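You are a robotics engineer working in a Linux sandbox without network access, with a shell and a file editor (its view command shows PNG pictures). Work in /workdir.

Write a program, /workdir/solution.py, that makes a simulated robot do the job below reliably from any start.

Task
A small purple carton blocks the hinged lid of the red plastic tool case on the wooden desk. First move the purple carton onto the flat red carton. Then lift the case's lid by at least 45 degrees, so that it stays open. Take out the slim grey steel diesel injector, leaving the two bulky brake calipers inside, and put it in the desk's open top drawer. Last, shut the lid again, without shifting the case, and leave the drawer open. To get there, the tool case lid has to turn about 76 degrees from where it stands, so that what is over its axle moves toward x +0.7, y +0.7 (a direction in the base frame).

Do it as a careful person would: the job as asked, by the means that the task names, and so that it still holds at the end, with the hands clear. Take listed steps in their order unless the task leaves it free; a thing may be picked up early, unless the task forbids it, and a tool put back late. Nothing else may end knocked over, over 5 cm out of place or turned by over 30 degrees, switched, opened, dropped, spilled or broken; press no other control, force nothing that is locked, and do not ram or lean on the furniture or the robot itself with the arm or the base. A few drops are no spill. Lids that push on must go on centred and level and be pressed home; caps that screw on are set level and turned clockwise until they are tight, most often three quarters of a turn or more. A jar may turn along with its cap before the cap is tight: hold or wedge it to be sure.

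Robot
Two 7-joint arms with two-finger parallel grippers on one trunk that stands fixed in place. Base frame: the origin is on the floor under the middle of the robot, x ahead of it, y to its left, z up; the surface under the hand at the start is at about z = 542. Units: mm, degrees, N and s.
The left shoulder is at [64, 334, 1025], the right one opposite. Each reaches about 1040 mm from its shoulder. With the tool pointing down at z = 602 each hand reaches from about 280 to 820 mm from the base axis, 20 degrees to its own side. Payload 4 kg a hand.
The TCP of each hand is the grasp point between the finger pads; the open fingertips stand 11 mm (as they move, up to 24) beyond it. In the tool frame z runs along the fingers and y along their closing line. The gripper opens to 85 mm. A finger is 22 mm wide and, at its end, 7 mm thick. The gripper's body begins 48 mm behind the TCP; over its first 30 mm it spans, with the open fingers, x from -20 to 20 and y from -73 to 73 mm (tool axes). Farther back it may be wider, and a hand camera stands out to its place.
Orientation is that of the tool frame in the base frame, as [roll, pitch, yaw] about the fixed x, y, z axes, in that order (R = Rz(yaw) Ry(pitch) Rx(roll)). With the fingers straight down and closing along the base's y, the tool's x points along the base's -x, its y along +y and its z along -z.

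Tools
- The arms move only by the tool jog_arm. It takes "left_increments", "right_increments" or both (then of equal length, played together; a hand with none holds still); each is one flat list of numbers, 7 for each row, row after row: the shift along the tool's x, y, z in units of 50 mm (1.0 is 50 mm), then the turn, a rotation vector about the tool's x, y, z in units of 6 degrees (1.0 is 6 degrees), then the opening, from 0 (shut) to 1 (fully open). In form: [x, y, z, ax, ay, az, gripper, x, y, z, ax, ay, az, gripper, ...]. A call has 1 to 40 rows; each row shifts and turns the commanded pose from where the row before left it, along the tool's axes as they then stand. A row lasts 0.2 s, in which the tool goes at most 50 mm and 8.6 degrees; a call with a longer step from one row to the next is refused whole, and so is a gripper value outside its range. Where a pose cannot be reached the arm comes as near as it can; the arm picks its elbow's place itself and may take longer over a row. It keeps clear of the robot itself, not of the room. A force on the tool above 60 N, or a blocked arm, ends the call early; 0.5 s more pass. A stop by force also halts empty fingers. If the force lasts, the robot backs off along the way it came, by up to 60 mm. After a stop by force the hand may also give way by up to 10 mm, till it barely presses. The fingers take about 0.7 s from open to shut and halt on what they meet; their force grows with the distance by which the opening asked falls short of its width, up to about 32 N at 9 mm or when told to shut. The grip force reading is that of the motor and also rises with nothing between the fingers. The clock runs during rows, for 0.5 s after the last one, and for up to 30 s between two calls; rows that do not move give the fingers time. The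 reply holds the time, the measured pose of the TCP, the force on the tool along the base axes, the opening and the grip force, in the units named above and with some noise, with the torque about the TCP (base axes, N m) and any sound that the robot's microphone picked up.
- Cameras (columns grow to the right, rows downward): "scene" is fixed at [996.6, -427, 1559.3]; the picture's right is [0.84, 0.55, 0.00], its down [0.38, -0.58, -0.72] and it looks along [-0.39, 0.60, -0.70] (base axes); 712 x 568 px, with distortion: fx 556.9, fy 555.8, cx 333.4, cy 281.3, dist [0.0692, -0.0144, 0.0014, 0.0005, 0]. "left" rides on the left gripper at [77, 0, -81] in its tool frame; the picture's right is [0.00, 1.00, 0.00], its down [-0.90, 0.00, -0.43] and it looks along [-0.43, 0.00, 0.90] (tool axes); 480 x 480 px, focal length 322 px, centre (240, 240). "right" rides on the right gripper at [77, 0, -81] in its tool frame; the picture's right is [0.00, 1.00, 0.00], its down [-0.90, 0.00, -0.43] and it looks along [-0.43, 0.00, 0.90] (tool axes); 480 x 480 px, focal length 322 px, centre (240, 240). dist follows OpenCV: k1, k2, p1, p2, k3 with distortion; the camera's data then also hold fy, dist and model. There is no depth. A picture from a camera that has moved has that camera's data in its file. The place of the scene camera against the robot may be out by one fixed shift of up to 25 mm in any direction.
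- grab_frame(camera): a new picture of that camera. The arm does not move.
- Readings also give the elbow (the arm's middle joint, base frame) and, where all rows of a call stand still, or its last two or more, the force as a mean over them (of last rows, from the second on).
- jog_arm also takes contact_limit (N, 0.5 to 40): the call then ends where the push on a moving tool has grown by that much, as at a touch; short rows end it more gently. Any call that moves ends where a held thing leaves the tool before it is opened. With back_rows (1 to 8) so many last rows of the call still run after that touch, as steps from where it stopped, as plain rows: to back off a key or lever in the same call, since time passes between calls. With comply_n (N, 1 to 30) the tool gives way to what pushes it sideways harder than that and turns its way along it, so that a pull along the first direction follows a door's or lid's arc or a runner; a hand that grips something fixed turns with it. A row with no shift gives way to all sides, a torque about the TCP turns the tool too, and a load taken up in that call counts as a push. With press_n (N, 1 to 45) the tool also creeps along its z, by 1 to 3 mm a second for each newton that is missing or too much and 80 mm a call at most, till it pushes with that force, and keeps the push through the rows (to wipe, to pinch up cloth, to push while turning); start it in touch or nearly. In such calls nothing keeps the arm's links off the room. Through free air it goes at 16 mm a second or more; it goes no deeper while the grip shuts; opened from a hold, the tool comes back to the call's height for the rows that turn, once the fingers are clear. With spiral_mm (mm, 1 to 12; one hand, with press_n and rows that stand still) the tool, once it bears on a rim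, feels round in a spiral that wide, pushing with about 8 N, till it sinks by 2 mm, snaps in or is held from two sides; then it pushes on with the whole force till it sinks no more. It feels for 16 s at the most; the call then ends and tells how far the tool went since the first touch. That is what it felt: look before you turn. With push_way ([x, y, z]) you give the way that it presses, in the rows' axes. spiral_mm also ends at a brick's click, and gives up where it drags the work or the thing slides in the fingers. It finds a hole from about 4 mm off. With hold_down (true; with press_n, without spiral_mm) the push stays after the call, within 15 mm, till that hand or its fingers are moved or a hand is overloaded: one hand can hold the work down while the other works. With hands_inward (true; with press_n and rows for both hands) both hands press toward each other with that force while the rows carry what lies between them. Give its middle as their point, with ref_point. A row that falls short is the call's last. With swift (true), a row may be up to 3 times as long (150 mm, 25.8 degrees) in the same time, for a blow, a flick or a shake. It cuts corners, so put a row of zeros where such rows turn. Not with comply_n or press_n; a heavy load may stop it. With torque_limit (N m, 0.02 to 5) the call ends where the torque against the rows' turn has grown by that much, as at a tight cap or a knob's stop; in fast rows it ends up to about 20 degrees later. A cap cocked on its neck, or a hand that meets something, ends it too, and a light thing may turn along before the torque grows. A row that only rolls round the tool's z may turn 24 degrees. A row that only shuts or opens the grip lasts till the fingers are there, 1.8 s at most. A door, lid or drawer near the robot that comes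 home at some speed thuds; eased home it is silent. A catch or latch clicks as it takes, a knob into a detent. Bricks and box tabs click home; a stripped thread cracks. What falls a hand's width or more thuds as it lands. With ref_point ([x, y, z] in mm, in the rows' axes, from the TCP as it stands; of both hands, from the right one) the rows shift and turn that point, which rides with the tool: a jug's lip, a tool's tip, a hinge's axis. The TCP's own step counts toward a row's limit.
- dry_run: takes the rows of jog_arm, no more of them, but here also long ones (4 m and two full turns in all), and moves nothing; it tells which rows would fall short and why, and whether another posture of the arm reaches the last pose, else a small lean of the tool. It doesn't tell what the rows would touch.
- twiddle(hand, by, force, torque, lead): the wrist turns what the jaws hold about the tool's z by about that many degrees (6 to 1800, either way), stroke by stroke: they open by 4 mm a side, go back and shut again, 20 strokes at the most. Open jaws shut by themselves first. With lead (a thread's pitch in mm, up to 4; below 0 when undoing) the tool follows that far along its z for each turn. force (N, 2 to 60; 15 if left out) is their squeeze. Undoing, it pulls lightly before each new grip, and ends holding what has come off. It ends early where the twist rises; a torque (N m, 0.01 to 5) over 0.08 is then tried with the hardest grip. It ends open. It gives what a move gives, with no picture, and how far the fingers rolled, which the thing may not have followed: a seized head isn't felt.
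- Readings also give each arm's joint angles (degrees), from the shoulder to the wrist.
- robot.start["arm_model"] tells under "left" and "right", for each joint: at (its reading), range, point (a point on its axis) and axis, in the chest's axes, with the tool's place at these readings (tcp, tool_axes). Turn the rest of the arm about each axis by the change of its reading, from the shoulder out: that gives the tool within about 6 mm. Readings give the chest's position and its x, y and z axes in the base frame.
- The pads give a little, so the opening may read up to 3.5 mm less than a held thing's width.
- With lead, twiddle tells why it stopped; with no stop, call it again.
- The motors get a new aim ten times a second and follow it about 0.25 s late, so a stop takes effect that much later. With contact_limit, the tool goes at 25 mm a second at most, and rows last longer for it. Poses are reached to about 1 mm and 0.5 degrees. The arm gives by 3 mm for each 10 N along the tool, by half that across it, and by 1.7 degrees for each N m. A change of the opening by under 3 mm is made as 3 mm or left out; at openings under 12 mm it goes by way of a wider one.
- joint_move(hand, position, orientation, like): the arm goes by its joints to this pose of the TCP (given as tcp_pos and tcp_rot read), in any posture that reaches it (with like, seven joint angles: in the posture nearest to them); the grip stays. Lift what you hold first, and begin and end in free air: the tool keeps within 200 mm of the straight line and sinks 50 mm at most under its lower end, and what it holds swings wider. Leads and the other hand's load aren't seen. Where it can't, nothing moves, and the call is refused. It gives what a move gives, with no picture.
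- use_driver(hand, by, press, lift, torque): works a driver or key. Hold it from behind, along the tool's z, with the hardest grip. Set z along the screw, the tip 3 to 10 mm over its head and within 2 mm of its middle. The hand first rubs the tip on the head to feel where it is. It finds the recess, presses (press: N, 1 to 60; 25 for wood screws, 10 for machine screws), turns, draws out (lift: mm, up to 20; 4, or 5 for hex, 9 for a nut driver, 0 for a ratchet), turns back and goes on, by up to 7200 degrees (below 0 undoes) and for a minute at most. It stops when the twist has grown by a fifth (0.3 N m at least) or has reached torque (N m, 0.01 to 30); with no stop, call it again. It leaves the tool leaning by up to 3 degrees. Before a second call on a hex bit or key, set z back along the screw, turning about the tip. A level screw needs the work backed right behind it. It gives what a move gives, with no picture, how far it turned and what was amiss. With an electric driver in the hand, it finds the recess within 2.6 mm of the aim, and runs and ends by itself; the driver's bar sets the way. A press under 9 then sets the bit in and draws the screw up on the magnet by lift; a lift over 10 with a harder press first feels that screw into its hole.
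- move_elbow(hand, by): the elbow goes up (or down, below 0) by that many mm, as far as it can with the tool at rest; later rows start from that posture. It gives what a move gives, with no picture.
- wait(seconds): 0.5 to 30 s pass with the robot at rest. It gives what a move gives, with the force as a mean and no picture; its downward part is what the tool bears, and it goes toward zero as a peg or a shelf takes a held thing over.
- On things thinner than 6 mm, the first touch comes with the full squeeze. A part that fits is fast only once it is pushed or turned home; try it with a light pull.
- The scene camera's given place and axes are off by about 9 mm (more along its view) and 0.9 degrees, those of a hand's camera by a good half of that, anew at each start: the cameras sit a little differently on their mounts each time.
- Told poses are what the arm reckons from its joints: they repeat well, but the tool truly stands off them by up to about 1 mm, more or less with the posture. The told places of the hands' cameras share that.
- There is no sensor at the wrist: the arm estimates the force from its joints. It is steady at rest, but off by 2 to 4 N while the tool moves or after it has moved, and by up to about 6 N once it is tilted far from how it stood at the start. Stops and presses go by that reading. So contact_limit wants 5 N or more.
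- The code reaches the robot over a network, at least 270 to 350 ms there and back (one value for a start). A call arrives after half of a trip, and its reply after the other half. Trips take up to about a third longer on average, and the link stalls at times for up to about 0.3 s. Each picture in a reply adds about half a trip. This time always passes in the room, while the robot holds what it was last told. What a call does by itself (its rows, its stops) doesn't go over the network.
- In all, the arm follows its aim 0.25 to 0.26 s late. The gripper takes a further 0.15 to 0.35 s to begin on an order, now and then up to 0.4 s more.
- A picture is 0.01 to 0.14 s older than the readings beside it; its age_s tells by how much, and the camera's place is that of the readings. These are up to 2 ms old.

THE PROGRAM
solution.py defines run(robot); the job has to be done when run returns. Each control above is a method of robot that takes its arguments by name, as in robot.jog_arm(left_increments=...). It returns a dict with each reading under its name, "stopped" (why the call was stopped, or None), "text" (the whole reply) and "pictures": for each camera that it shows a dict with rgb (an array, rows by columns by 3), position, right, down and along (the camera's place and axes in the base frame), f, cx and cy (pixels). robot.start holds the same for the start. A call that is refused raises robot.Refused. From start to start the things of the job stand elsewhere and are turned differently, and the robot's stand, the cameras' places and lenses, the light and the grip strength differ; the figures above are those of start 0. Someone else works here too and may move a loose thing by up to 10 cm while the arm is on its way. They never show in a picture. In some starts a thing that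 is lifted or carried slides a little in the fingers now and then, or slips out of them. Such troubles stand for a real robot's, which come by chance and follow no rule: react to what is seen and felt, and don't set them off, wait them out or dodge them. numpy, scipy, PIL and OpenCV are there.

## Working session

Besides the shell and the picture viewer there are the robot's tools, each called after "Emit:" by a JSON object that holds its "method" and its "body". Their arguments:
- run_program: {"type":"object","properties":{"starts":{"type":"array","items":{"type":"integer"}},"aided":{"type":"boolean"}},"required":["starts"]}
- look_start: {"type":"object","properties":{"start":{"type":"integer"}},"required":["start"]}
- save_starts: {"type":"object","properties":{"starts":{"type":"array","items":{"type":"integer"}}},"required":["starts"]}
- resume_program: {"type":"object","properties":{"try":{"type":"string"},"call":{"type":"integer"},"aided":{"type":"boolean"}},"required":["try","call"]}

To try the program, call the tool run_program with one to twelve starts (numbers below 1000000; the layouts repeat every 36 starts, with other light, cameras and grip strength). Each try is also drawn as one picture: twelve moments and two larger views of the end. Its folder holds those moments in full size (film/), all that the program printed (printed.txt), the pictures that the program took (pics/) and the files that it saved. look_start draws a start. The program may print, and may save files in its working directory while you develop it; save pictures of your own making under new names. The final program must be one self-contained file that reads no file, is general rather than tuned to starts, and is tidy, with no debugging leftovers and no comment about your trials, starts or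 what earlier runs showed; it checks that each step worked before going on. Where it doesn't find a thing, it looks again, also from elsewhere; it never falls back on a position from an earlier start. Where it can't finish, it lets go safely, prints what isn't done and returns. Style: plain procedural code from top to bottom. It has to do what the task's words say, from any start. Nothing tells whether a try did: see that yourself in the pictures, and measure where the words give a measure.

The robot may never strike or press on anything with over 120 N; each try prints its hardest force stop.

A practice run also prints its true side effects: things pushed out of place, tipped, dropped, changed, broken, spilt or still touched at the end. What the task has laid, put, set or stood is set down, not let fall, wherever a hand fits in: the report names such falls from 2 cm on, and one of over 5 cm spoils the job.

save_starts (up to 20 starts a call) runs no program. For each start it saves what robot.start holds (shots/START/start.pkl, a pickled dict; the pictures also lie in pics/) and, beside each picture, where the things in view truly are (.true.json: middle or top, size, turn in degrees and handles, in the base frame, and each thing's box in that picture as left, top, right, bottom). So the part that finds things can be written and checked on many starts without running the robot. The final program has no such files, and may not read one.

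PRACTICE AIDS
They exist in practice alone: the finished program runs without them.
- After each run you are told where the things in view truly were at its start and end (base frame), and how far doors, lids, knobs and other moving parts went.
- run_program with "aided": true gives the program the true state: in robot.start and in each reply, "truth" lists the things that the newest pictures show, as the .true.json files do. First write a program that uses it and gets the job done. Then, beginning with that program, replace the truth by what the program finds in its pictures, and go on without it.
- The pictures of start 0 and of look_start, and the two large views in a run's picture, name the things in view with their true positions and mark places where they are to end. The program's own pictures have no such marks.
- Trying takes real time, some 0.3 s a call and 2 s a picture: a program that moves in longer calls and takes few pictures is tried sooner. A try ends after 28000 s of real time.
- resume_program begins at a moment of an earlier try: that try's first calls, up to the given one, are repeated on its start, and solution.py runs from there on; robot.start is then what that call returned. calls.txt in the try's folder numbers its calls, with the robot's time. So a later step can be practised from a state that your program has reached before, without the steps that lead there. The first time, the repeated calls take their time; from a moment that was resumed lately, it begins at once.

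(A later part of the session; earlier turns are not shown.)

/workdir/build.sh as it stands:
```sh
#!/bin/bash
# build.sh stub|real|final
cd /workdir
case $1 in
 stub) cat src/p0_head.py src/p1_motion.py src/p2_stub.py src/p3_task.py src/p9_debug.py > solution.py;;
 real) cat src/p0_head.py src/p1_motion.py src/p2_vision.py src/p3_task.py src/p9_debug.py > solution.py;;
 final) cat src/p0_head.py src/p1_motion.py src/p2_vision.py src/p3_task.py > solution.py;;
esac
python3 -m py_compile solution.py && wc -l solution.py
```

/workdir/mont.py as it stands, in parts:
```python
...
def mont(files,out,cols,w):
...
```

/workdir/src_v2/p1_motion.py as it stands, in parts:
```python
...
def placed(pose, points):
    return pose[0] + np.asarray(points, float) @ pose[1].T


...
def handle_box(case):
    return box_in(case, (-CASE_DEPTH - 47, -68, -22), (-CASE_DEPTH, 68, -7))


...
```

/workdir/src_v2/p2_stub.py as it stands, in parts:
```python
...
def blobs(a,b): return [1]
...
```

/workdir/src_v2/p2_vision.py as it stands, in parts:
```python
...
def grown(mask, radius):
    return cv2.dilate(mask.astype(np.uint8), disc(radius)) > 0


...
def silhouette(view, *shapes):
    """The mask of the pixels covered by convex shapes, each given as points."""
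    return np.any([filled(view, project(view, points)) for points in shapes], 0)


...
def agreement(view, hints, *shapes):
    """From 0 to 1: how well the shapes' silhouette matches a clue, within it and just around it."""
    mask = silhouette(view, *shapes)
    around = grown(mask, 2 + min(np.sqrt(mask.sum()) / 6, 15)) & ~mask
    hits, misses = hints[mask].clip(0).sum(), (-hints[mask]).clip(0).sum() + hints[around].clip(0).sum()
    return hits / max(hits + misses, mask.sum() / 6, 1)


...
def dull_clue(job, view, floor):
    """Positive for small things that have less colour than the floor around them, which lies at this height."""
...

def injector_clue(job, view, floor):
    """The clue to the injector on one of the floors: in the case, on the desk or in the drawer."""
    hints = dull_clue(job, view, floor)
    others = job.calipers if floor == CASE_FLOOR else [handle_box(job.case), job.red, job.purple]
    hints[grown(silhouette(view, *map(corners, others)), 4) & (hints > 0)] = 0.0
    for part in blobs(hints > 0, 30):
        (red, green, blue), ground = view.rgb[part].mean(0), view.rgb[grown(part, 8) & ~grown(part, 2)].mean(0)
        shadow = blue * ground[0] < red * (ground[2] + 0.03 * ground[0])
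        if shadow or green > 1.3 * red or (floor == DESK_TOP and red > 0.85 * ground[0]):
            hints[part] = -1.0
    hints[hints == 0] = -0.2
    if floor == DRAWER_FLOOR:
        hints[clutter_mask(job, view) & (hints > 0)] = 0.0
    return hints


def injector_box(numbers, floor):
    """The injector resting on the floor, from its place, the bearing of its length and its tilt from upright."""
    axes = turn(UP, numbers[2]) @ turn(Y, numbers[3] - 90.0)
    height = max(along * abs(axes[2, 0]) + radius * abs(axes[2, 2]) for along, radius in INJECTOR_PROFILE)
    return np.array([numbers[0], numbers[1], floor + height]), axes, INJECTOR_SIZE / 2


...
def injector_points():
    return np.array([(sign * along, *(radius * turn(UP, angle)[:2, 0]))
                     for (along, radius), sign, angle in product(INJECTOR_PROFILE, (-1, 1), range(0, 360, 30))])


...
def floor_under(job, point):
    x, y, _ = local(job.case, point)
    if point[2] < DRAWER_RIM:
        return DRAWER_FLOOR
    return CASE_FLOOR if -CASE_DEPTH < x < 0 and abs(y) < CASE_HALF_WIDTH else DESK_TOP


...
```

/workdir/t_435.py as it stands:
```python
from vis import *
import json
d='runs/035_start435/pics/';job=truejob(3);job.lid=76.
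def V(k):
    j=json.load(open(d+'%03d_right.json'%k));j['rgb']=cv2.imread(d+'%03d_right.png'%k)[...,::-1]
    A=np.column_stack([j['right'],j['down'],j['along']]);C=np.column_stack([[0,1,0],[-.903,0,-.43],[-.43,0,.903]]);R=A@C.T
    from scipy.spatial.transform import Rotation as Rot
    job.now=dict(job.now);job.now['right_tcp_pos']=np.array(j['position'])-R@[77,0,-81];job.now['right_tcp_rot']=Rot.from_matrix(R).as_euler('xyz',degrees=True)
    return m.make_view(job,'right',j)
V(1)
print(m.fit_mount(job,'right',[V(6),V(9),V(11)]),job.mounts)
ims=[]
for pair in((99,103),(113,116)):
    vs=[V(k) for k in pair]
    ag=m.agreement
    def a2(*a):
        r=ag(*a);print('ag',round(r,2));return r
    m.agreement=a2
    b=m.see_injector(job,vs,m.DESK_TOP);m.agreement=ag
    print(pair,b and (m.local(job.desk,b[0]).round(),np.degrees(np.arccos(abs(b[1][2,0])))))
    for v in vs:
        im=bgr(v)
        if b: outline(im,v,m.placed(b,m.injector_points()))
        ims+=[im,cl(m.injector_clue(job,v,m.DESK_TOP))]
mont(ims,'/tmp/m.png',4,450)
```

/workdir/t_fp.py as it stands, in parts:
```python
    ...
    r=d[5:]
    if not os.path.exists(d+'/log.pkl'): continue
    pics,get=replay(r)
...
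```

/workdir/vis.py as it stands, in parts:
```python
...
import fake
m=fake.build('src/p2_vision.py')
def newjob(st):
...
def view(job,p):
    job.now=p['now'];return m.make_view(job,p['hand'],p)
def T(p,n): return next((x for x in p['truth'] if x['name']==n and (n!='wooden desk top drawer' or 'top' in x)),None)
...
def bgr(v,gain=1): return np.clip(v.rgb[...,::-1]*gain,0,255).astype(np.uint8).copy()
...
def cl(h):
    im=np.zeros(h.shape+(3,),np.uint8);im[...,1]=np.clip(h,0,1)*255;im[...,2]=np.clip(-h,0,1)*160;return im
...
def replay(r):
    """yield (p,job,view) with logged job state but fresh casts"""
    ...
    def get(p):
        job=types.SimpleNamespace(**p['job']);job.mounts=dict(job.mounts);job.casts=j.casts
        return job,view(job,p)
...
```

View /tmp/m.png

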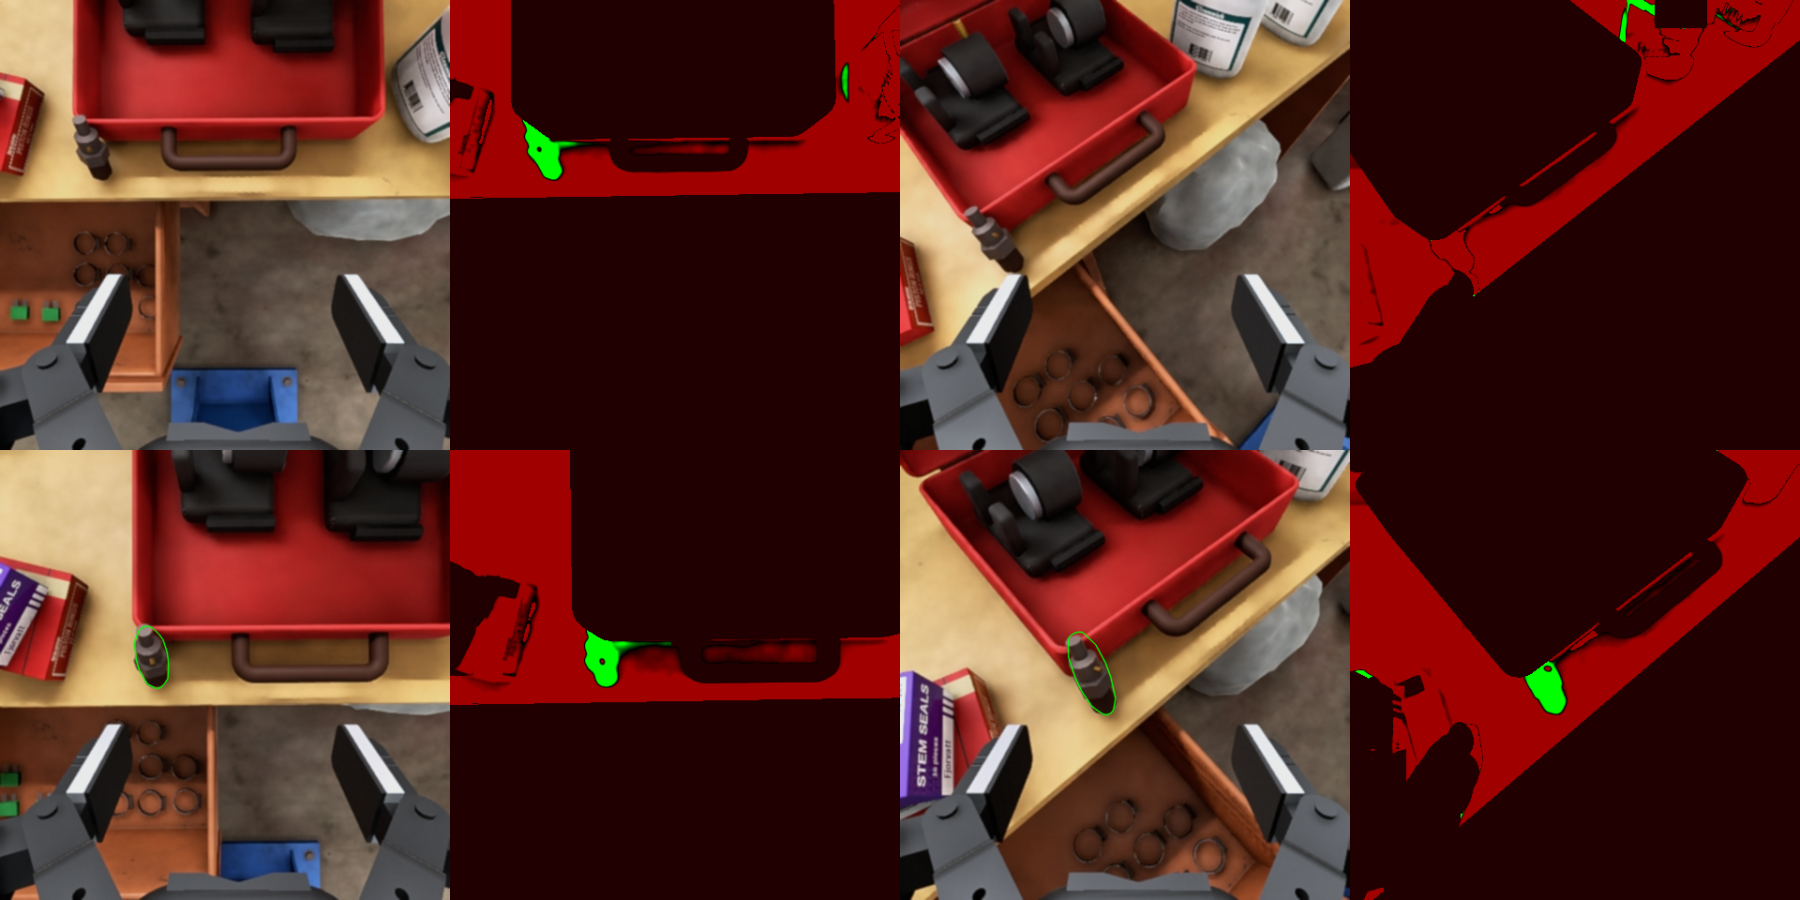

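```bash
cd /workdir && export OMP_NUM_THREADS=1 && cat >> t_435.py <<'EOF'
for k in(99,103,113,116):
    v=V(k);h=m.dull_clue(job,v,m.DESK_TOP)
    h[m.grown(m.silhouette(v,*map(m.corners,[m.handle_box(job.case),job.red,job.purple])),4)&(h>0)]=0
    for part in m.blobs(h>0,150):
        ring=m.grown(part,8)&~m.grown(part,2);c=v.rgb[part].mean(0)
        f=lambda g:round(float(g[2]/g[0]),3)
        print(k,part.sum(),np.argwhere(part).mean(0).round(),c.round(),f(c),'ring',f(v.rgb[ring].mean(0)),'no fingers',f(v.rgb[ring&~v.hidden].mean(0)),'floor only',f(v.rgb[ring&(h<0)].mean(0)))
EOF
python3 t_435.py; cat t_all.py | head -60
```

```text
False {'right': array([0., 0., 0., 0., 0., 0.]), 'left': array([0., 0., 0., 0., 0., 0.])}
ag 0.68
ag 0.0
(99, 103) None
ag 0.89
ag 0.83
(113, 116) (array([  37., -390.,  778.]), np.float64(28.582669156318257))
99 2022 [ 86. 469.] [147. 144. 142.] 0.966 ring 0.743 no fingers 0.743 floor only 0.743
99 1656 [161. 103.] [65. 47. 37.] 0.575 ring 0.467 no fingers 0.467 floor only 0.501
99 239 [ 86. 421.] [58. 47. 37.] 0.644 ring 0.537 no fingers 0.537 floor only 0.58
99 192 [128.  38.] [66. 27. 15.] 0.228 ring 0.32 no fingers 0.32 floor only 0.319
103 2309 [ 19. 428.] [173. 170. 165.] 0.957 ring 0.675 no fingers 0.675 floor only 0.61
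103 2007 [ 57. 346.] [162. 157. 153.] 0.942 ring 0.696 no fingers 0.696 floor only 0.611
103 1357 [271. 113.] [57. 41. 33.] 0.582 ring 0.584 no fingers 0.526 floor only 0.548
103 467 [ 15. 302.] [88. 87. 83.] 0.95 ring 0.696 no fingers 0.696 floor only 0.701
113 2010 [220. 170.] [69. 51. 39.] 0.566 ring 0.426 no fingers 0.426 floor only 0.474
116 2865 [ 22. 442.] [160. 153. 149.] 0.932 ring 0.405 no fingers 0.405 floor only 0.378
116 1560 [254. 211.] [56. 38. 29.] 0.53 ring 0.482 no fingers 0.482 floor only 0.458
116 359 [315. 134.] [37. 28. 21.] 0.574 ring 0.628 no fingers 0.573 floor only 0.573
116 163 [203. 250.] [69. 41. 15.] 0.225 ring 0.207 no fingers 0.207 floor only 0.261
from vis import *
pat=sys.argv[1:] or ['01[0234]_*']
runs=[d[5:] for q in pat for d in sorted(glob.glob('runs/'+q))]
AG=[];_a=m.agreement
def ag(*a):
    r=_a(*a);AG.append(float(r));return r
m.agreement=ag
for r in runs:
    st,pics=runlog(r);job=newjob(st);out=[]
    vs=[m.make_view(job,h,st['pictures'][h]) for h in m.HANDS];p0={'truth':st['truth']}
    tc,td=truecase(p0),truedesk(p0)
    AG.clear();job.desk=m.see_desk(job,vs);a=max(AG);AG.clear();job.drawer_out=m.see_drawer(job,vs);b=max(AG);AG.clear();job.case=m.see_case(job,vs)
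    out.append('sv %.2f %.2f %.2f %d'%(a,b,max(AG),np.linalg.norm(job.desk[0]-td[0])))
    for h in m.HANDS:
        P=[p for p in pics if 'calibrate' in p['tag'] and p['hand']==h][:3]
        if P:
            job.lid=P[0]['job']['lid'];AG.clear();ok=m.fit_mount(job,h,[view(job,p) for p in P]);out.append('cal%s %.2f %.1f'%('' if ok else 'FAIL',min(AG),np.linalg.norm(job.case[0]-tc[0])))
    job.desk=td;job.drawer_out=222.;E={}
    def note(k,e): E.setdefault(k,[]).append((99 if e is None else e,max(AG) if AG else 0,p['n']))
    for p in pics[:70]:
        J=p['job'];job.lid=J['lid'];job.red=J['red'];job.purple=J['purple'];job.calipers=J['calipers'];v=view(job,p);tag=p['tag']
        def err(b,t): return None if b is None else np.linalg.norm(b[0]-t['centre'])
        t=T(p,'box of stem seals');AG.clear()
        cen=lambda t:t and len(m.project(v,np.array([t['centre']]))) and np.abs(m.project(v,np.array([t['centre']]))-240).max()<130
        if 'move_carton' in tag and ('locate' in tag or 'pick' in tag) and 'calib' not in tag and job.red and cen(t):
            b=m.see_purple(job,v);note('pur',err(b,t))
            if b: note('pyaw',abs(m.wrapped(m.bearing(b[1][:,0])-t['yaw'],180)))
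        t=T(p,'box of piston rings');AG.clear()
        if 'locate' in tag and 'move_carton' in tag and cen(t): note('red',err(m.see_red(job,v),t))
        if 'place_carton' in tag: note('inpl',0 if m.red_in_place(job,v) else None)
        t=T(p,'tool case lid');AG.clear()
        if 'measure_lid' in tag: a=m.see_lid(job,v);note('lid',None if a is None else abs(a-t['now']))
        t=T(p,'diesel injector');AG.clear()
        if 'look_in_drawer' in tag and not hasattr(job,'clutter'): job.clutter=m.see_clutter(job,v)
        if 'move_injector' in tag and cen(t) and 'calib' not in tag:
            fl=m.floor_under(job,np.array(t['centre']))
            if 'pick' in tag and t.get('tilt',0)<5: note('fol',err(m.follow_injector(job,v,m.injector_box((*t['centre'][:2],0,0),fl)),t))
            elif 'pick' not in tag:
                if fl==m.CASE_FLOOR: job.calipers=m.see_calipers(job,v)
                note('inj%d'%fl,err(m.see_injector(job,[v],fl),t))
    print(r[2:3]+r[9:],*out,*['%s %.1f/%.2f%s'%(k,max(e)[0],min(x[1] for x in e),'@%d'%max(e)[2] if max(e)[0]>6 else '') for k,e in E.items() if k!='inpl' or max(e)[0]],flush=True)
```

```bash
cd /workdir && export OMP_NUM_THREADS=1 && python3 - <<'EOF'
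p='src/p2_vision.py'
s=open(p).read()
a='''        (red, green, blue), ground = view.rgb[part].mean(0), view.rgb[grown(part, 8) & ~grown(part, 2)].mean(0)
'''
b='''        around = grown(part, 8) & ~grown(part, 2) & ~view.hidden
        (red, green, blue), ground = view.rgb[part].mean(0), cv2.mean(view.rgb, around.astype(np.uint8))
'''
assert s.count(a)==1
open(p,'w').write(s.replace(a,b))
EOF
python3 t_435.py | head -8
cat > t_cmp.py <<'EOF'
from vis import *
import os,re
old=open('src_v2/p2_vision.py').read()
src=re.search(r'def injector_clue.*?\n\n\n',old,re.S).group(0).replace('def injector_clue','def old_clue');exec(src,m.__dict__)
new=m.injector_clue;N=D=0
for d in [d for q in sys.argv[1:] for d in sorted(glob.glob('runs/'+q))]:
    if not os.path.exists(d+'/log.pkl'): continue
    try: pics,get=replay(d[5:])
    except Exception as e: continue
    for p in pics:
        if 'move_injector' not in p['tag'] or 'calib' in p['tag'] or not p['truth']: continue
        job,v=get(p);t=T(p,'diesel injector')
        if getattr(job,'clutter',None) is None: continue
        tf=t and m.floor_under(job,np.array(t['centre']))
        for fl in {tf or m.CASE_FLOOR, m.DRAWER_FLOOR if 'drawer' in p['tag'] else tf or m.DESK_TOP}:
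            a,b=m.old_clue(job,v,fl),new(job,v,fl);N+=1
            if (a!=b).any():
                D+=1;x=''
                if fl==tf and t.get('tilt',0)<5:
                    sh=m.placed(m.injector_box((*t['centre'][:2],0,0),fl),m.injector_points());x='ag %.2f -> %.2f'%(m.agreement(v,a,sh),m.agreement(v,b,sh))
                print(d[5:],p['n'],'pick' in p['tag'],fl,tf,'gained',((b>0)&(a<=0)).sum(),'lost',((a>0)&(b<=0)).sum(),x,flush=True)
print(N,D)
EOF
timeout 550 python3 t_cmp.py '02*' '032*'
```

```text
False {'right': array([0., 0., 0., 0., 0., 0.]), 'left': array([0., 0., 0., 0., 0., 0.])}
ag 0.87
ag 0.76
(99, 103) (array([  37., -392.,  777.]), np.float64(30.83539617528047))
ag 0.89
ag 0.83
(113, 116) (array([  37., -390.,  778.]), np.float64(28.582669156318257))
99 2022 [ 86. 469.] [147. 144. 142.] 0.966 ring 0.743 no fingers 0.743 floor only 0.743Traceback (most recent call last):
  File "/workdir/t_cmp.py", line 16, in <module>
    a,b=m.old_clue(job,v,fl),new(job,v,fl);N+=1
        ~~~~~~~~~~^^^^^^^^^^
  File "<string>", line 5, in old_clue
  File "all", line 460, in grown
cv2.error: OpenCV(4.12.0) :-1: error: (-5:Bad argument) in function 'dilate'
> Overload resolution failed:
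>  - src is not a numpy array, neither a scalar
>  - Expected Ptr<cv::UMat> for argument 'src'
```

```bash
cd /workdir && export OMP_NUM_THREADS=1 && sed -i "s/if getattr(job,'clutter',None) is None: continue/if getattr(job,'clutter',None) is None: continue\n        if not job.calipers: job.calipers=m.see_calipers(job,v)/" t_cmp.py && (timeout 560 python3 t_cmp.py '02[0-4]*' > /tmp/a.txt 2>&1 & timeout 560 python3 t_cmp.py '02[5-8]*' '032*' > /tmp/b.txt 2>&1; wait); cat /tmp/a.txt /tmp/b.txt | cut -c1-150 | tail -90
```

```text
0 0
74 0
```

```bash
cd /workdir && export OMP_NUM_THREADS=1 && ls runs/*/log.pkl | cut -c6-8 | uniq -c | tr '\n' ' '; sed -i "s/ or not p\['truth'\]: continue/: continue/; s/t=T(p,'diesel injector')/t=p['truth'] and T(p,'diesel injector')/; s/if getattr(job,'clutter',None) is None: continue/if getattr(job,'clutter',None) is None: job.clutter=np.zeros((1,3))/" t_cmp.py && (timeout 560 python3 t_cmp.py '01[0-7]*' > /tmp/a.txt 2>&1 & timeout 560 python3 t_cmp.py '01[89]*' '02*' > /tmp/b.txt 2>&1; wait); cat /tmp/a.txt /tmp/b.txt | cut -c1-150 | tail -90
```

```text
      2 009       2 010      12 012       3 013      12 014      12 020      12 021      12 022       1 024       1 025      12 026      12 027       1 028       3 032       1 033       1 034 010_start0 68 False 542.0 542.0 gained 1500 lost 0 
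012_start37 116 True 745.0 745.0 gained 326 lost 0 
012_start37 142 True 745.0 745.0 gained 245 lost 0 
012_start46 61 True 745.0 745.0 gained 3098 lost 0 ag 0.81 -> 0.79
012_start46 86 False 745.0 None gained 118 lost 0 
340 5
021_start30 101 True 745.0 745.0 gained 0 lost 47 
022_start29 96 True 745.0 745.0 gained 48 lost 0 
026_start119 91 True 745.0 745.0 gained 59 lost 0 ag 0.68 -> 0.68
535 3
```

```bash
cd /workdir && export OMP_NUM_THREADS=1 && cat > t_cmp2.py <<'EOF'
from vis import *
import re
old=open('src_v2/p2_vision.py').read()
exec(re.search(r'def injector_clue.*?\n\n\n',old,re.S).group(0).replace('def injector_clue','def old_clue'),m.__dict__)
ims=[]
for r,n,fl in(('010_start0',68,542.),('012_start46',61,745.)):
    pics,get=replay(r);p=next(p for p in pics if p['n']==n);job,v=get(p);job.clutter=np.zeros((1,3));print(p['tag'])
    ims+=[bgr(v),cl(m.old_clue(job,v,fl)),cl(m.injector_clue(job,v,fl))]
mont(ims,'/tmp/m.png',3,400)
EOF
python3 t_cmp2.py
```

```text
move_injector:769
move_injector:805>pick:526
```

View /tmp/m.png

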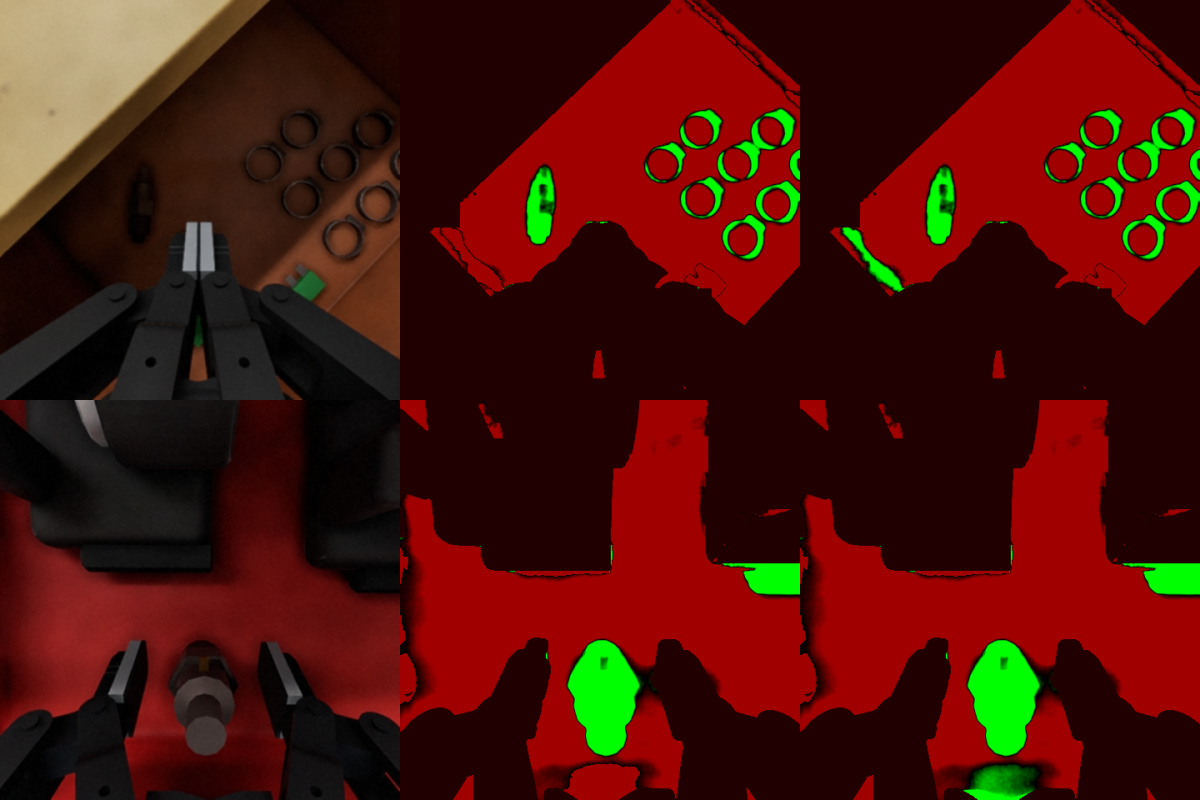

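```bash
cd /workdir && ./build.sh final && awk 'length>120{print FILENAME": "FNR": "length}' solution.py; cp solution.py final_v3.py; diff final_v2.py final_v3.py
```

```text
1419 solution.py
816c816,817
<         (red, green, blue), ground = view.rgb[part].mean(0), view.rgb[grown(part, 8) & ~grown(part, 2)].mean(0)
---
>         around = grown(part, 8) & ~grown(part, 2) & ~view.hidden
>         (red, green, blue), ground = view.rgb[part].mean(0), cv2.mean(view.rgb, around.astype(np.uint8))
```

Emit:
{"method": "run_program", "body": {"starts": [469,472,475,478,481,484,487,490,493,496,499,502]}}

```text
start 469: the program ran to its end; ended at 284 s after 110 calls; force stops 0; side effects: none; picture: runs/036_start469/film.png
truly, at the start (base frame, mm): box of stem seals middle [869.0, -50.0, 864.0], turned -101.0 degrees; box of piston rings middle [564.0, 254.0, 757.0], turned -62.0 degrees; tool case lid middle [855.0, 77.0, 830.0], turned to -0.0 degrees (shut 0.0, open 105.0); wooden desk top drawer top [602.0, 45.0, 542.0], turned -45.0 degrees; can of copper grease middle [311.0, 549.0, 1249.0], turned -44.0 degrees; brake caliper middle [427.0, 454.0, 957.0], turned -45.0 degrees; can of copper grease middle [247.0, 612.0, 1249.0], turned -43.0 degrees
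truly, at the end (base frame, mm): box of stem seals middle [574.0, 259.0, 800.0], turned -121.0 degrees; box of piston rings middle [564.0, 254.0, 757.0], turned -62.0 degrees; tool case lid middle [855.0, 77.0, 830.0], turned to -0.0 degrees (shut 0.0, open 105.0); diesel injector middle [522.0, 33.0, 582.0], turned 45.0 degrees; wooden desk top drawer top [602.0, 45.0, 542.0], turned -45.0 degrees; can of copper grease middle [311.0, 549.0, 1249.0], turned -44.0 degrees; can of copper grease middle [247.0, 612.0, 1249.0], turned -43.0 degrees; can of copper grease middle [182.0, 674.0, 1249.0], turned -45.0 degrees; brake caliper middle [427.0, 454.0, 957.0], turned -45.0 degrees
truly, parts that move: tool case lid turns from 0 (shut) to 105 (open) degrees: -0 at the start, -0 to 77.3 on the way, -0 at the end; second spray bottle trigger turns from 0 (shut) to 20 (open) degrees: -0 at the start, -0 to -0 on the way, -0 at the end; wooden desk top drawer slides from 0 (shut) to 332 (open) mm: 260 at the start, 260 to 260 on the way, 260 at the end
The job is done.

start 472: the program ran to its end; ended at 349 s after 128 calls; force stops 0; side effects: none; picture: runs/036_start472/film.png
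truly, at the start (base frame, mm): box of stem seals middle [751.0, -465.0, 864.0], turned 91.0 degrees; box of piston rings middle [626.0, -273.0, 757.0], turned 64.0 degrees; tool case lid middle [777.0, -550.0, 830.0], turned to -0.0 degrees (shut 0.0, open 105.0); wooden desk top drawer top [458.0, -344.0, 542.0], turned -90.0 degrees; brake caliper middle [622.0, 69.0, 957.0], turned -90.0 degrees; brake caliper middle [622.0, 220.0, 957.0], turned -89.0 degrees
truly, at the end (base frame, mm): box of stem seals middle [626.0, -269.0, 800.0], turned 130.0 degrees; box of piston rings middle [626.0, -273.0, 757.0], turned 64.0 degrees; tool case lid middle [777.0, -550.0, 830.0], turned to -0.0 degrees (shut 0.0, open 105.0); diesel injector middle [390.0, -290.0, 582.0], turned -45.0 degrees; wooden desk top drawer top [458.0, -344.0, 542.0], turned -90.0 degrees
truly, parts that move: tool case lid turns from 0 (shut) to 105 (open) degrees: -0 at the start, -0 to 77.6 on the way, -0 at the end; second spray bottle trigger turns from 0 (shut) to 20 (open) degrees: -0 at the start, -0 to -0 on the way, -0 at the end; wooden desk top drawer slides from 0 (shut) to 332 (open) mm: 260 at the start, 260 to 260 on the way, 260 at the end; wooden desk bottom drawer slides from 0 (shut) to 332 (open) mm: 0 at the start, 0 to 0 on the way, 0 at the end
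The job is done.

start 475: the program ran to its end; ended at 327 s after 128 calls; force stops 0; side effects: none; picture: runs/036_start475/film.png
truly, at the start (base frame, mm): box of stem seals middle [854.0, 58.0, 864.0], turned -51.0 degrees; box of piston rings middle [754.0, 226.0, 757.0], turned -69.0 degrees; tool case lid middle [934.0, 67.0, 830.0], turned to -0.0 degrees (shut 0.0, open 105.0); wooden desk top drawer top [673.0, 45.0, 542.0], turned -45.0 degrees; can of copper grease middle [382.0, 549.0, 1249.0], turned -44.0 degrees; brake caliper middle [497.0, 454.0, 957.0], turned -45.0 degrees; can of copper grease middle [318.0, 612.0, 1249.0], turned -43.0 degrees
truly, at the end (base frame, mm): box of stem seals middle [756.0, 224.0, 800.0], turned 9.0 degrees; box of piston rings middle [754.0, 226.0, 757.0], turned -69.0 degrees; tool case lid middle [935.0, 67.0, 830.0], turned to -0.0 degrees (shut 0.0, open 105.0); diesel injector middle [592.0, 62.0, 582.0], turned 15.0 degrees; wooden desk top drawer top [673.0, 45.0, 542.0], turned -45.0 degrees; can of copper grease middle [382.0, 549.0, 1249.0], turned -44.0 degrees; can of copper grease middle [318.0, 612.0, 1249.0], turned -43.0 degrees; can of copper grease middle [252.0, 674.0, 1249.0], turned -45.0 degrees
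truly, parts that move: tool case lid turns from 0 (shut) to 105 (open) degrees: -0 at the start, -0 to 78.4 on the way, -0 at the end; wooden desk top drawer slides from 0 (shut) to 332 (open) mm: 260 at the start, 260 to 260 on the way, 260 at the end; wooden desk bottom drawer slides from 0 (shut) to 332 (open) mm: 0 at the start, 0 to 0 on the way, 0 at the end; second spray bottle trigger turns from 0 (shut) to 20 (open) degrees: -0 at the start, -0 to -0 on the way, -0 at the end
The job is done.

start 478: the program ran to its end; ended at 331 s after 120 calls; force stops 0; side effects: none; picture: runs/036_start478/film.png
truly, at the start (base frame, mm): box of stem seals middle [577.0, -532.0, 864.0], turned -86.0 degrees; box of piston rings middle [502.0, -282.0, 757.0], turned -105.0 degrees; tool case lid middle [648.0, -550.0, 830.0], turned to -0.0 degrees (shut 0.0, open 105.0); wooden desk top drawer top [407.0, -344.0, 542.0], turned -90.0 degrees; brake caliper middle [572.0, 69.0, 957.0], turned -90.0 degrees; brake caliper middle [572.0, 220.0, 957.0], turned -89.0 degrees; can of copper grease middle [557.0, 308.0, 1249.0], turned -88.0 degrees
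truly, at the end (base frame, mm): box of stem seals middle [501.0, -281.0, 800.0], turned -87.0 degrees; box of piston rings middle [502.0, -282.0, 757.0], turned -105.0 degrees; tool case lid middle [648.0, -550.0, 830.0], turned to -0.0 degrees (shut 0.0, open 105.0); diesel injector middle [341.0, -274.0, 582.0], turned -60.0 degrees; wooden desk top drawer top [408.0, -344.0, 542.0], turned -90.0 degrees; can of copper grease middle [558.0, 218.0, 1249.0], turned -89.0 degrees; can of copper grease middle [557.0, 308.0, 1249.0], turned -88.0 degrees; can of copper grease middle [555.0, 398.0, 1249.0], turned -90.0 degrees
truly, parts that move: tool case lid turns from 0 (shut) to 105 (open) degrees: -0 at the start, -0 to 77.8 on the way, -0 at the end; second spray bottle trigger turns from 0 (shut) to 20 (open) degrees: -0 at the start, -0 to -0 on the way, -0 at the end; wooden desk top drawer slides from 0 (shut) to 332 (open) mm: 260 at the start, 260 to 260 on the way, 260 at the end; spray bottle trigger turns from 0 (shut) to 20 (open) degrees: -0 at the start, -0 to -0 on the way, -0 at the end
The job is done.

start 481: the program ran to its end; ended at 341 s after 126 calls; force stops 0; side effects: none; picture: runs/036_start481/film.png
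truly, at the start (base frame, mm): box of stem seals middle [769.0, -65.0, 864.0], turned -75.0 degrees; box of piston rings middle [537.0, 142.0, 757.0], turned 31.0 degrees; tool case lid middle [826.0, -22.0, 830.0], turned to -0.0 degrees (shut 0.0, open 105.0); wooden desk top drawer top [567.0, 9.0, 542.0], turned -45.0 degrees; brake caliper middle [391.0, 418.0, 957.0], turned -45.0 degrees; brake caliper middle [284.0, 525.0, 957.0], turned -44.0 degrees
truly, at the end (base frame, mm): box of stem seals middle [534.0, 142.0, 800.0], turned -1.0 degrees; box of piston rings middle [537.0, 142.0, 757.0], turned 31.0 degrees; tool case lid middle [826.0, -22.0, 830.0], turned to -0.0 degrees (shut 0.0, open 105.0); diesel injector middle [471.0, -9.0, 582.0], turned 46.0 degrees; wooden desk top drawer top [567.0, 9.0, 542.0], turned -45.0 degrees; brake caliper middle [391.0, 418.0, 957.0], turned -45.0 degrees
truly, parts that move: tool case lid turns from 0 (shut) to 105 (open) degrees: -0 at the start, -0 to 77.8 on the way, -0 at the end; second spray bottle trigger turns from 0 (shut) to 20 (open) degrees: -0 at the start, -0 to -0 on the way, -0 at the end; wooden desk top drawer slides from 0 (shut) to 332 (open) mm: 260 at the start, 260 to 260 on the way, 260 at the end; spray bottle trigger turns from 0 (shut) to 20 (open) degrees: -0 at the start, -0 to -0 on the way, -0 at the end
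The job is done.

start 484: the program ran to its end; ended at 352 s after 144 calls; force stops 0; side effects: none; picture: runs/036_start484/film.png
truly, at the start (base frame, mm): box of stem seals middle [756.0, 57.0, 864.0], turned 31.0 degrees; box of piston rings middle [528.0, 283.0, 757.0], turned -16.0 degrees; tool case lid middle [869.0, -8.0, 830.0], turned to -0.0 degrees (shut 0.0, open 105.0); wooden desk top drawer top [531.0, 45.0, 542.0], turned -45.0 degrees; brake caliper middle [356.0, 454.0, 957.0], turned -45.0 degrees; can of copper grease middle [240.0, 549.0, 1249.0], turned -44.0 degrees
truly, at the end (base frame, mm): box of stem seals middle [527.0, 285.0, 800.0], turned 39.0 degrees; box of piston rings middle [528.0, 283.0, 757.0], turned -16.0 degrees; tool case lid middle [869.0, -8.0, 830.0], turned to -0.0 degrees (shut 0.0, open 105.0); diesel injector middle [472.0, 48.0, 555.0], turned -76.0 degrees; wooden desk top drawer top [531.0, 45.0, 542.0], turned -45.0 degrees; can of copper grease middle [240.0, 549.0, 1249.0], turned -44.0 degrees
truly, parts that move: tool case lid turns from 0 (shut) to 105 (open) degrees: -0 at the start, -0 to 77.7 on the way, -0 at the end; second spray bottle trigger turns from 0 (shut) to 20 (open) degrees: -0 at the start, -0 to -0 on the way, -0 at the end; wooden desk top drawer slides from 0 (shut) to 332 (open) mm: 260 at the start, 260 to 260 on the way, 260 at the end; wooden desk bottom drawer slides from 0 (shut) to 332 (open) mm: 0 at the start, 0 to 0 on the way, 0 at the end; spray bottle trigger turns from 0 (shut) to 20 (open) degrees: -0 at the start, -0 to -0 on the way, -0 at the end
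The job is done.

start 487: the program ran to its end; ended at 306 s after 114 calls; force stops 0; side effects: none; picture: runs/036_start487/film.png
truly, at the start (base frame, mm): box of stem seals middle [880.0, 75.0, 864.0], turned -11.0 degrees; box of piston rings middle [618.0, 179.0, 757.0], turned -108.0 degrees; tool case lid middle [890.0, 41.0, 830.0], turned to -0.0 degrees (shut 0.0, open 105.0); wooden desk top drawer top [567.0, 9.0, 542.0], turned -45.0 degrees; brake caliper middle [391.0, 418.0, 957.0], turned -45.0 degrees; can of copper grease middle [276.0, 513.0, 1249.0], turned -44.0 degrees; brake caliper middle [284.0, 525.0, 957.0], turned -44.0 degrees
truly, at the end (base frame, mm): box of stem seals middle [619.0, 179.0, 800.0], turned 4.0 degrees; box of piston rings middle [618.0, 179.0, 757.0], turned -108.0 degrees; tool case lid middle [890.0, 41.0, 830.0], turned to -0.0 degrees (shut 0.0, open 105.0); diesel injector middle [487.0, 0.0, 582.0], turned 45.0 degrees; wooden desk top drawer top [567.0, 9.0, 542.0], turned -45.0 degrees; can of copper grease middle [276.0, 513.0, 1249.0], turned -44.0 degrees
truly, parts that move: tool case lid turns from 0 (shut) to 105 (open) degrees: -0 at the start, -0 to 77.2 on the way, -0 at the end; wooden desk top drawer slides from 0 (shut) to 332 (open) mm: 260 at the start, 260 to 260 on the way, 260 at the end; second spray bottle trigger turns from 0 (shut) to 20 (open) degrees: -0 at the start, -0 to -0 on the way, -0 at the end
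The job is done.

start 490: the program ran to its end; ended at 335 s after 125 calls; force stops 0; side effects: none; picture: runs/036_start490/film.png
truly, at the start (base frame, mm): box of stem seals middle [953.0, 121.0, 864.0], turned 47.0 degrees; box of piston rings middle [699.0, 150.0, 757.0], turned -148.0 degrees; tool case lid middle [939.0, 63.0, 830.0], turned to -0.0 degrees (shut 0.0, open 105.0); wooden desk top drawer top [673.0, 45.0, 542.0], turned -45.0 degrees; brake caliper middle [497.0, 454.0, 957.0], turned -45.0 degrees; can of copper grease middle [382.0, 549.0, 1249.0], turned -44.0 degrees; brake caliper middle [390.0, 560.0, 957.0], turned -44.0 degrees; can of copper grease middle [318.0, 612.0, 1249.0], turned -43.0 degrees
truly, at the end (base frame, mm): box of stem seals middle [699.0, 150.0, 800.0], turned 47.0 degrees; box of piston rings middle [699.0, 150.0, 757.0], turned -148.0 degrees; tool case lid middle [939.0, 63.0, 830.0], turned to -0.0 degrees (shut 0.0, open 105.0); diesel injector middle [606.0, 48.0, 582.0], turned 15.0 degrees; wooden desk top drawer top [673.0, 45.0, 542.0], turned -45.0 degrees; can of copper grease middle [382.0, 549.0, 1249.0], turned -44.0 degrees; can of copper grease middle [318.0, 612.0, 1249.0], turned -43.0 degrees; can of copper grease middle [252.0, 674.0, 1249.0], turned -45.0 degrees
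truly, parts that move: tool case lid turns from 0 (shut) to 105 (open) degrees: -0 at the start, -0 to 77.8 on the way, -0 at the end; second spray bottle trigger turns from 0 (shut) to 20 (open) degrees: -0 at the start, -0 to -0 on the way, -0 at the end; wooden desk top drawer slides from 0 (shut) to 332 (open) mm: 260 at the start, 260 to 260 on the way, 260 at the end
The job is done.

start 493: the program ran to its end; ended at 322 s after 118 calls; force stops 0; side effects: none; picture: runs/036_start493/film.png
truly, at the start (base frame, mm): box of stem seals middle [829.0, 104.0, 864.0], turned -19.0 degrees; box of piston rings middle [513.0, 221.0, 757.0], turned -135.0 degrees; tool case lid middle [812.0, 34.0, 830.0], turned to -0.0 degrees (shut 0.0, open 105.0); wooden desk top drawer top [567.0, 80.0, 542.0], turned -45.0 degrees; can of copper grease middle [276.0, 584.0, 1249.0], turned -44.0 degrees; brake caliper middle [391.0, 489.0, 957.0], turned -45.0 degrees
truly, at the end (base frame, mm): box of stem seals middle [511.0, 218.0, 800.0], turned -18.0 degrees; box of piston rings middle [513.0, 221.0, 757.0], turned -135.0 degrees; tool case lid middle [812.0, 34.0, 830.0], turned to -0.0 degrees (shut 0.0, open 105.0); diesel injector middle [477.0, 86.0, 582.0], turned -15.0 degrees; wooden desk top drawer top [567.0, 80.0, 542.0], turned -45.0 degrees; can of copper grease middle [276.0, 584.0, 1249.0], turned -44.0 degrees; can of copper grease middle [212.0, 647.0, 1249.0], turned -43.0 degrees
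truly, parts that move: tool case lid turns from 0 (shut) to 105 (open) degrees: -0 at the start, -0 to 79.2 on the way, -0 at the end; second spray bottle trigger turns from 0 (shut) to 20 (open) degrees: -0 at the start, -0 to -0 on the way, -0 at the end; wooden desk top drawer slides from 0 (shut) to 332 (open) mm: 260 at the start, 260 to 260 on the way, 260 at the end; spray bottle trigger turns from 0 (shut) to 20 (open) degrees: -0 at the start, -0 to -0 on the way, -0 at the end
The job is done.

start 496: the program ran to its end; ended at 315 s after 124 calls; force stops 0; side effects: none; picture: runs/036_start496/film.png
truly, at the start (base frame, mm): box of stem seals middle [948.0, 337.0, 864.0], turned -169.0 degrees; box of piston rings middle [642.0, 329.0, 757.0], turned 151.0 degrees; tool case lid middle [985.0, 207.0, 830.0], turned to -0.0 degrees (shut 0.0, open 105.0); wooden desk top drawer top [602.0, 115.0, 542.0], turned -45.0 degrees; brake caliper middle [427.0, 524.0, 957.0], turned -45.0 degrees; can of copper grease middle [311.0, 620.0, 1249.0], turned -44.0 degrees
truly, at the end (base frame, mm): box of stem seals middle [644.0, 329.0, 800.0], turned -169.0 degrees; box of piston rings middle [642.0, 329.0, 757.0], turned 151.0 degrees; tool case lid middle [985.0, 207.0, 830.0], turned to -0.0 degrees (shut 0.0, open 105.0); diesel injector middle [524.0, 131.0, 582.0], turned 61.0 degrees; wooden desk top drawer top [602.0, 115.0, 542.0], turned -45.0 degrees; can of copper grease middle [311.0, 620.0, 1249.0], turned -44.0 degrees; can of copper grease middle [247.0, 682.0, 1249.0], turned -43.0 degrees; can of copper grease middle [182.0, 745.0, 1249.0], turned -45.0 degrees
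truly, parts that move: tool case lid turns from 0 (shut) to 105 (open) degrees: -0 at the start, -0 to 76.7 on the way, -0 at the end; wooden desk top drawer slides from 0 (shut) to 332 (open) mm: 260 at the start, 260 to 260 on the way, 260 at the end; wooden desk bottom drawer slides from 0 (shut) to 332 (open) mm: 0 at the start, 0 to 0 on the way, 0 at the end
The job is done.

start 499: the program ran to its end; ended at 391 s after 143 calls; force stops 0; side effects: none; picture: runs/036_start499/film.png
truly, at the start (base frame, mm): box of stem seals middle [773.0, -487.0, 864.0], turned 127.0 degrees; box of piston rings middle [602.0, -229.0, 757.0], turned -20.0 degrees; tool case lid middle [706.0, -550.0, 830.0], turned to -0.0 degrees (shut 0.0, open 105.0); wooden desk top drawer top [407.0, -344.0, 542.0], turned -90.0 degrees; brake caliper middle [572.0, 69.0, 957.0], turned -90.0 degrees; brake caliper middle [572.0, 220.0, 957.0], turned -89.0 degrees
truly, at the end (base frame, mm): box of stem seals middle [602.0, -229.0, 800.0], turned 129.0 degrees; box of piston rings middle [602.0, -229.0, 757.0], turned -20.0 degrees; tool case lid middle [706.0, -550.0, 830.0], turned to -0.0 degrees (shut 0.0, open 105.0); diesel injector middle [340.0, -274.0, 582.0], turned -60.0 degrees; wooden desk top drawer top [408.0, -344.0, 542.0], turned -90.0 degrees; can of copper grease middle [558.0, 218.0, 1249.0], turned -89.0 degrees; can of copper grease middle [557.0, 308.0, 1249.0], turned -88.0 degrees; can of copper grease middle [555.0, 398.0, 1249.0], turned -90.0 degrees
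truly, parts that move: tool case lid turns from 0 (shut) to 105 (open) degrees: -0 at the start, -0 to 77.9 on the way, -0 at the end; second spray bottle trigger turns from 0 (shut) to 20 (open) degrees: -0 at the start, -0 to -0 on the way, -0 at the end; wooden desk top drawer slides from 0 (shut) to 332 (open) mm: 260 at the start, 260 to 260 on the way, 260 at the end; wooden desk bottom drawer slides from 0 (shut) to 332 (open) mm: 0 at the start, 0 to 0 on the way, 0 at the end; spray bottle trigger turns from 0 (shut) to 20 (open) degrees: -0 at the start, -0 to -0 on the way, -0 at the end
The job is done.

start 502: the program ran to its end; ended at 336 s after 124 calls; force stops 0; side effects: none; picture: runs/036_start502/film.png
truly, at the start (base frame, mm): box of stem seals middle [795.0, 35.0, 864.0], turned 102.0 degrees; box of piston rings middle [509.0, 211.0, 757.0], turned 62.0 degrees; tool case lid middle [783.0, 77.0, 830.0], turned to -0.0 degrees (shut 0.0, open 105.0); wooden desk top drawer top [531.0, 45.0, 542.0], turned -45.0 degrees; brake caliper middle [356.0, 454.0, 957.0], turned -45.0 degrees
truly, at the end (base frame, mm): box of stem seals middle [514.0, 218.0, 800.0], turned -149.0 degrees; box of piston rings middle [509.0, 211.0, 757.0], turned 62.0 degrees; tool case lid middle [783.0, 77.0, 830.0], turned to -0.0 degrees (shut 0.0, open 105.0); diesel injector middle [444.0, 22.0, 582.0], turned 45.0 degrees; wooden desk top drawer top [531.0, 45.0, 542.0], turned -45.0 degrees
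truly, parts that move: tool case lid turns from 0 (shut) to 105 (open) degrees: -0 at the start, -0 to 78.2 on the way, -0 at the end; wooden desk top drawer slides from 0 (shut) to 332 (open) mm: 260 at the start, 260 to 260 on the way, 260 at the end; second spray bottle trigger turns from 0 (shut) to 20 (open) degrees: -0 at the start, -0 to -0 on the way, -0 at the end; lift right lock lever turns from 0 (shut) to 50 (open) degrees: 0 at the start, 0 to 0 on the way, 0 at the end
The job is done.
```

```bash
cd /workdir && OMP_NUM_THREADS=1 python3 t_count.py '036_*'
```

```text
469 carton [(3, 4), (4, 0)] injector [8] 5 
472 carton [(3, 4), (4, 0)] injector [8] 5 
475 carton [(3, 4), (4, 0)] injector [8] 5 
478 carton [(3, 4), (4, 0)] injector [8] 5 
481 carton [(3, 4), (4, 0)] injector [8] 5 
484 carton [(5, 0), (3, 4), (4, 0)] injector [4, 8] 9 <--
487 carton [(3, 4), (4, 0)] injector [8] 5 
490 carton [(3, 4), (4, 0)] injector [8] 5 
493 carton [(3, 4), (4, 0)] injector [8] 5 
496 carton [(3, 4), (4, 0)] injector [8] 5 
499 carton [(3, 4), (4, 0)] injector [8] 5 
502 carton [(3, 4), (4, 0)] injector [8] 5 
```

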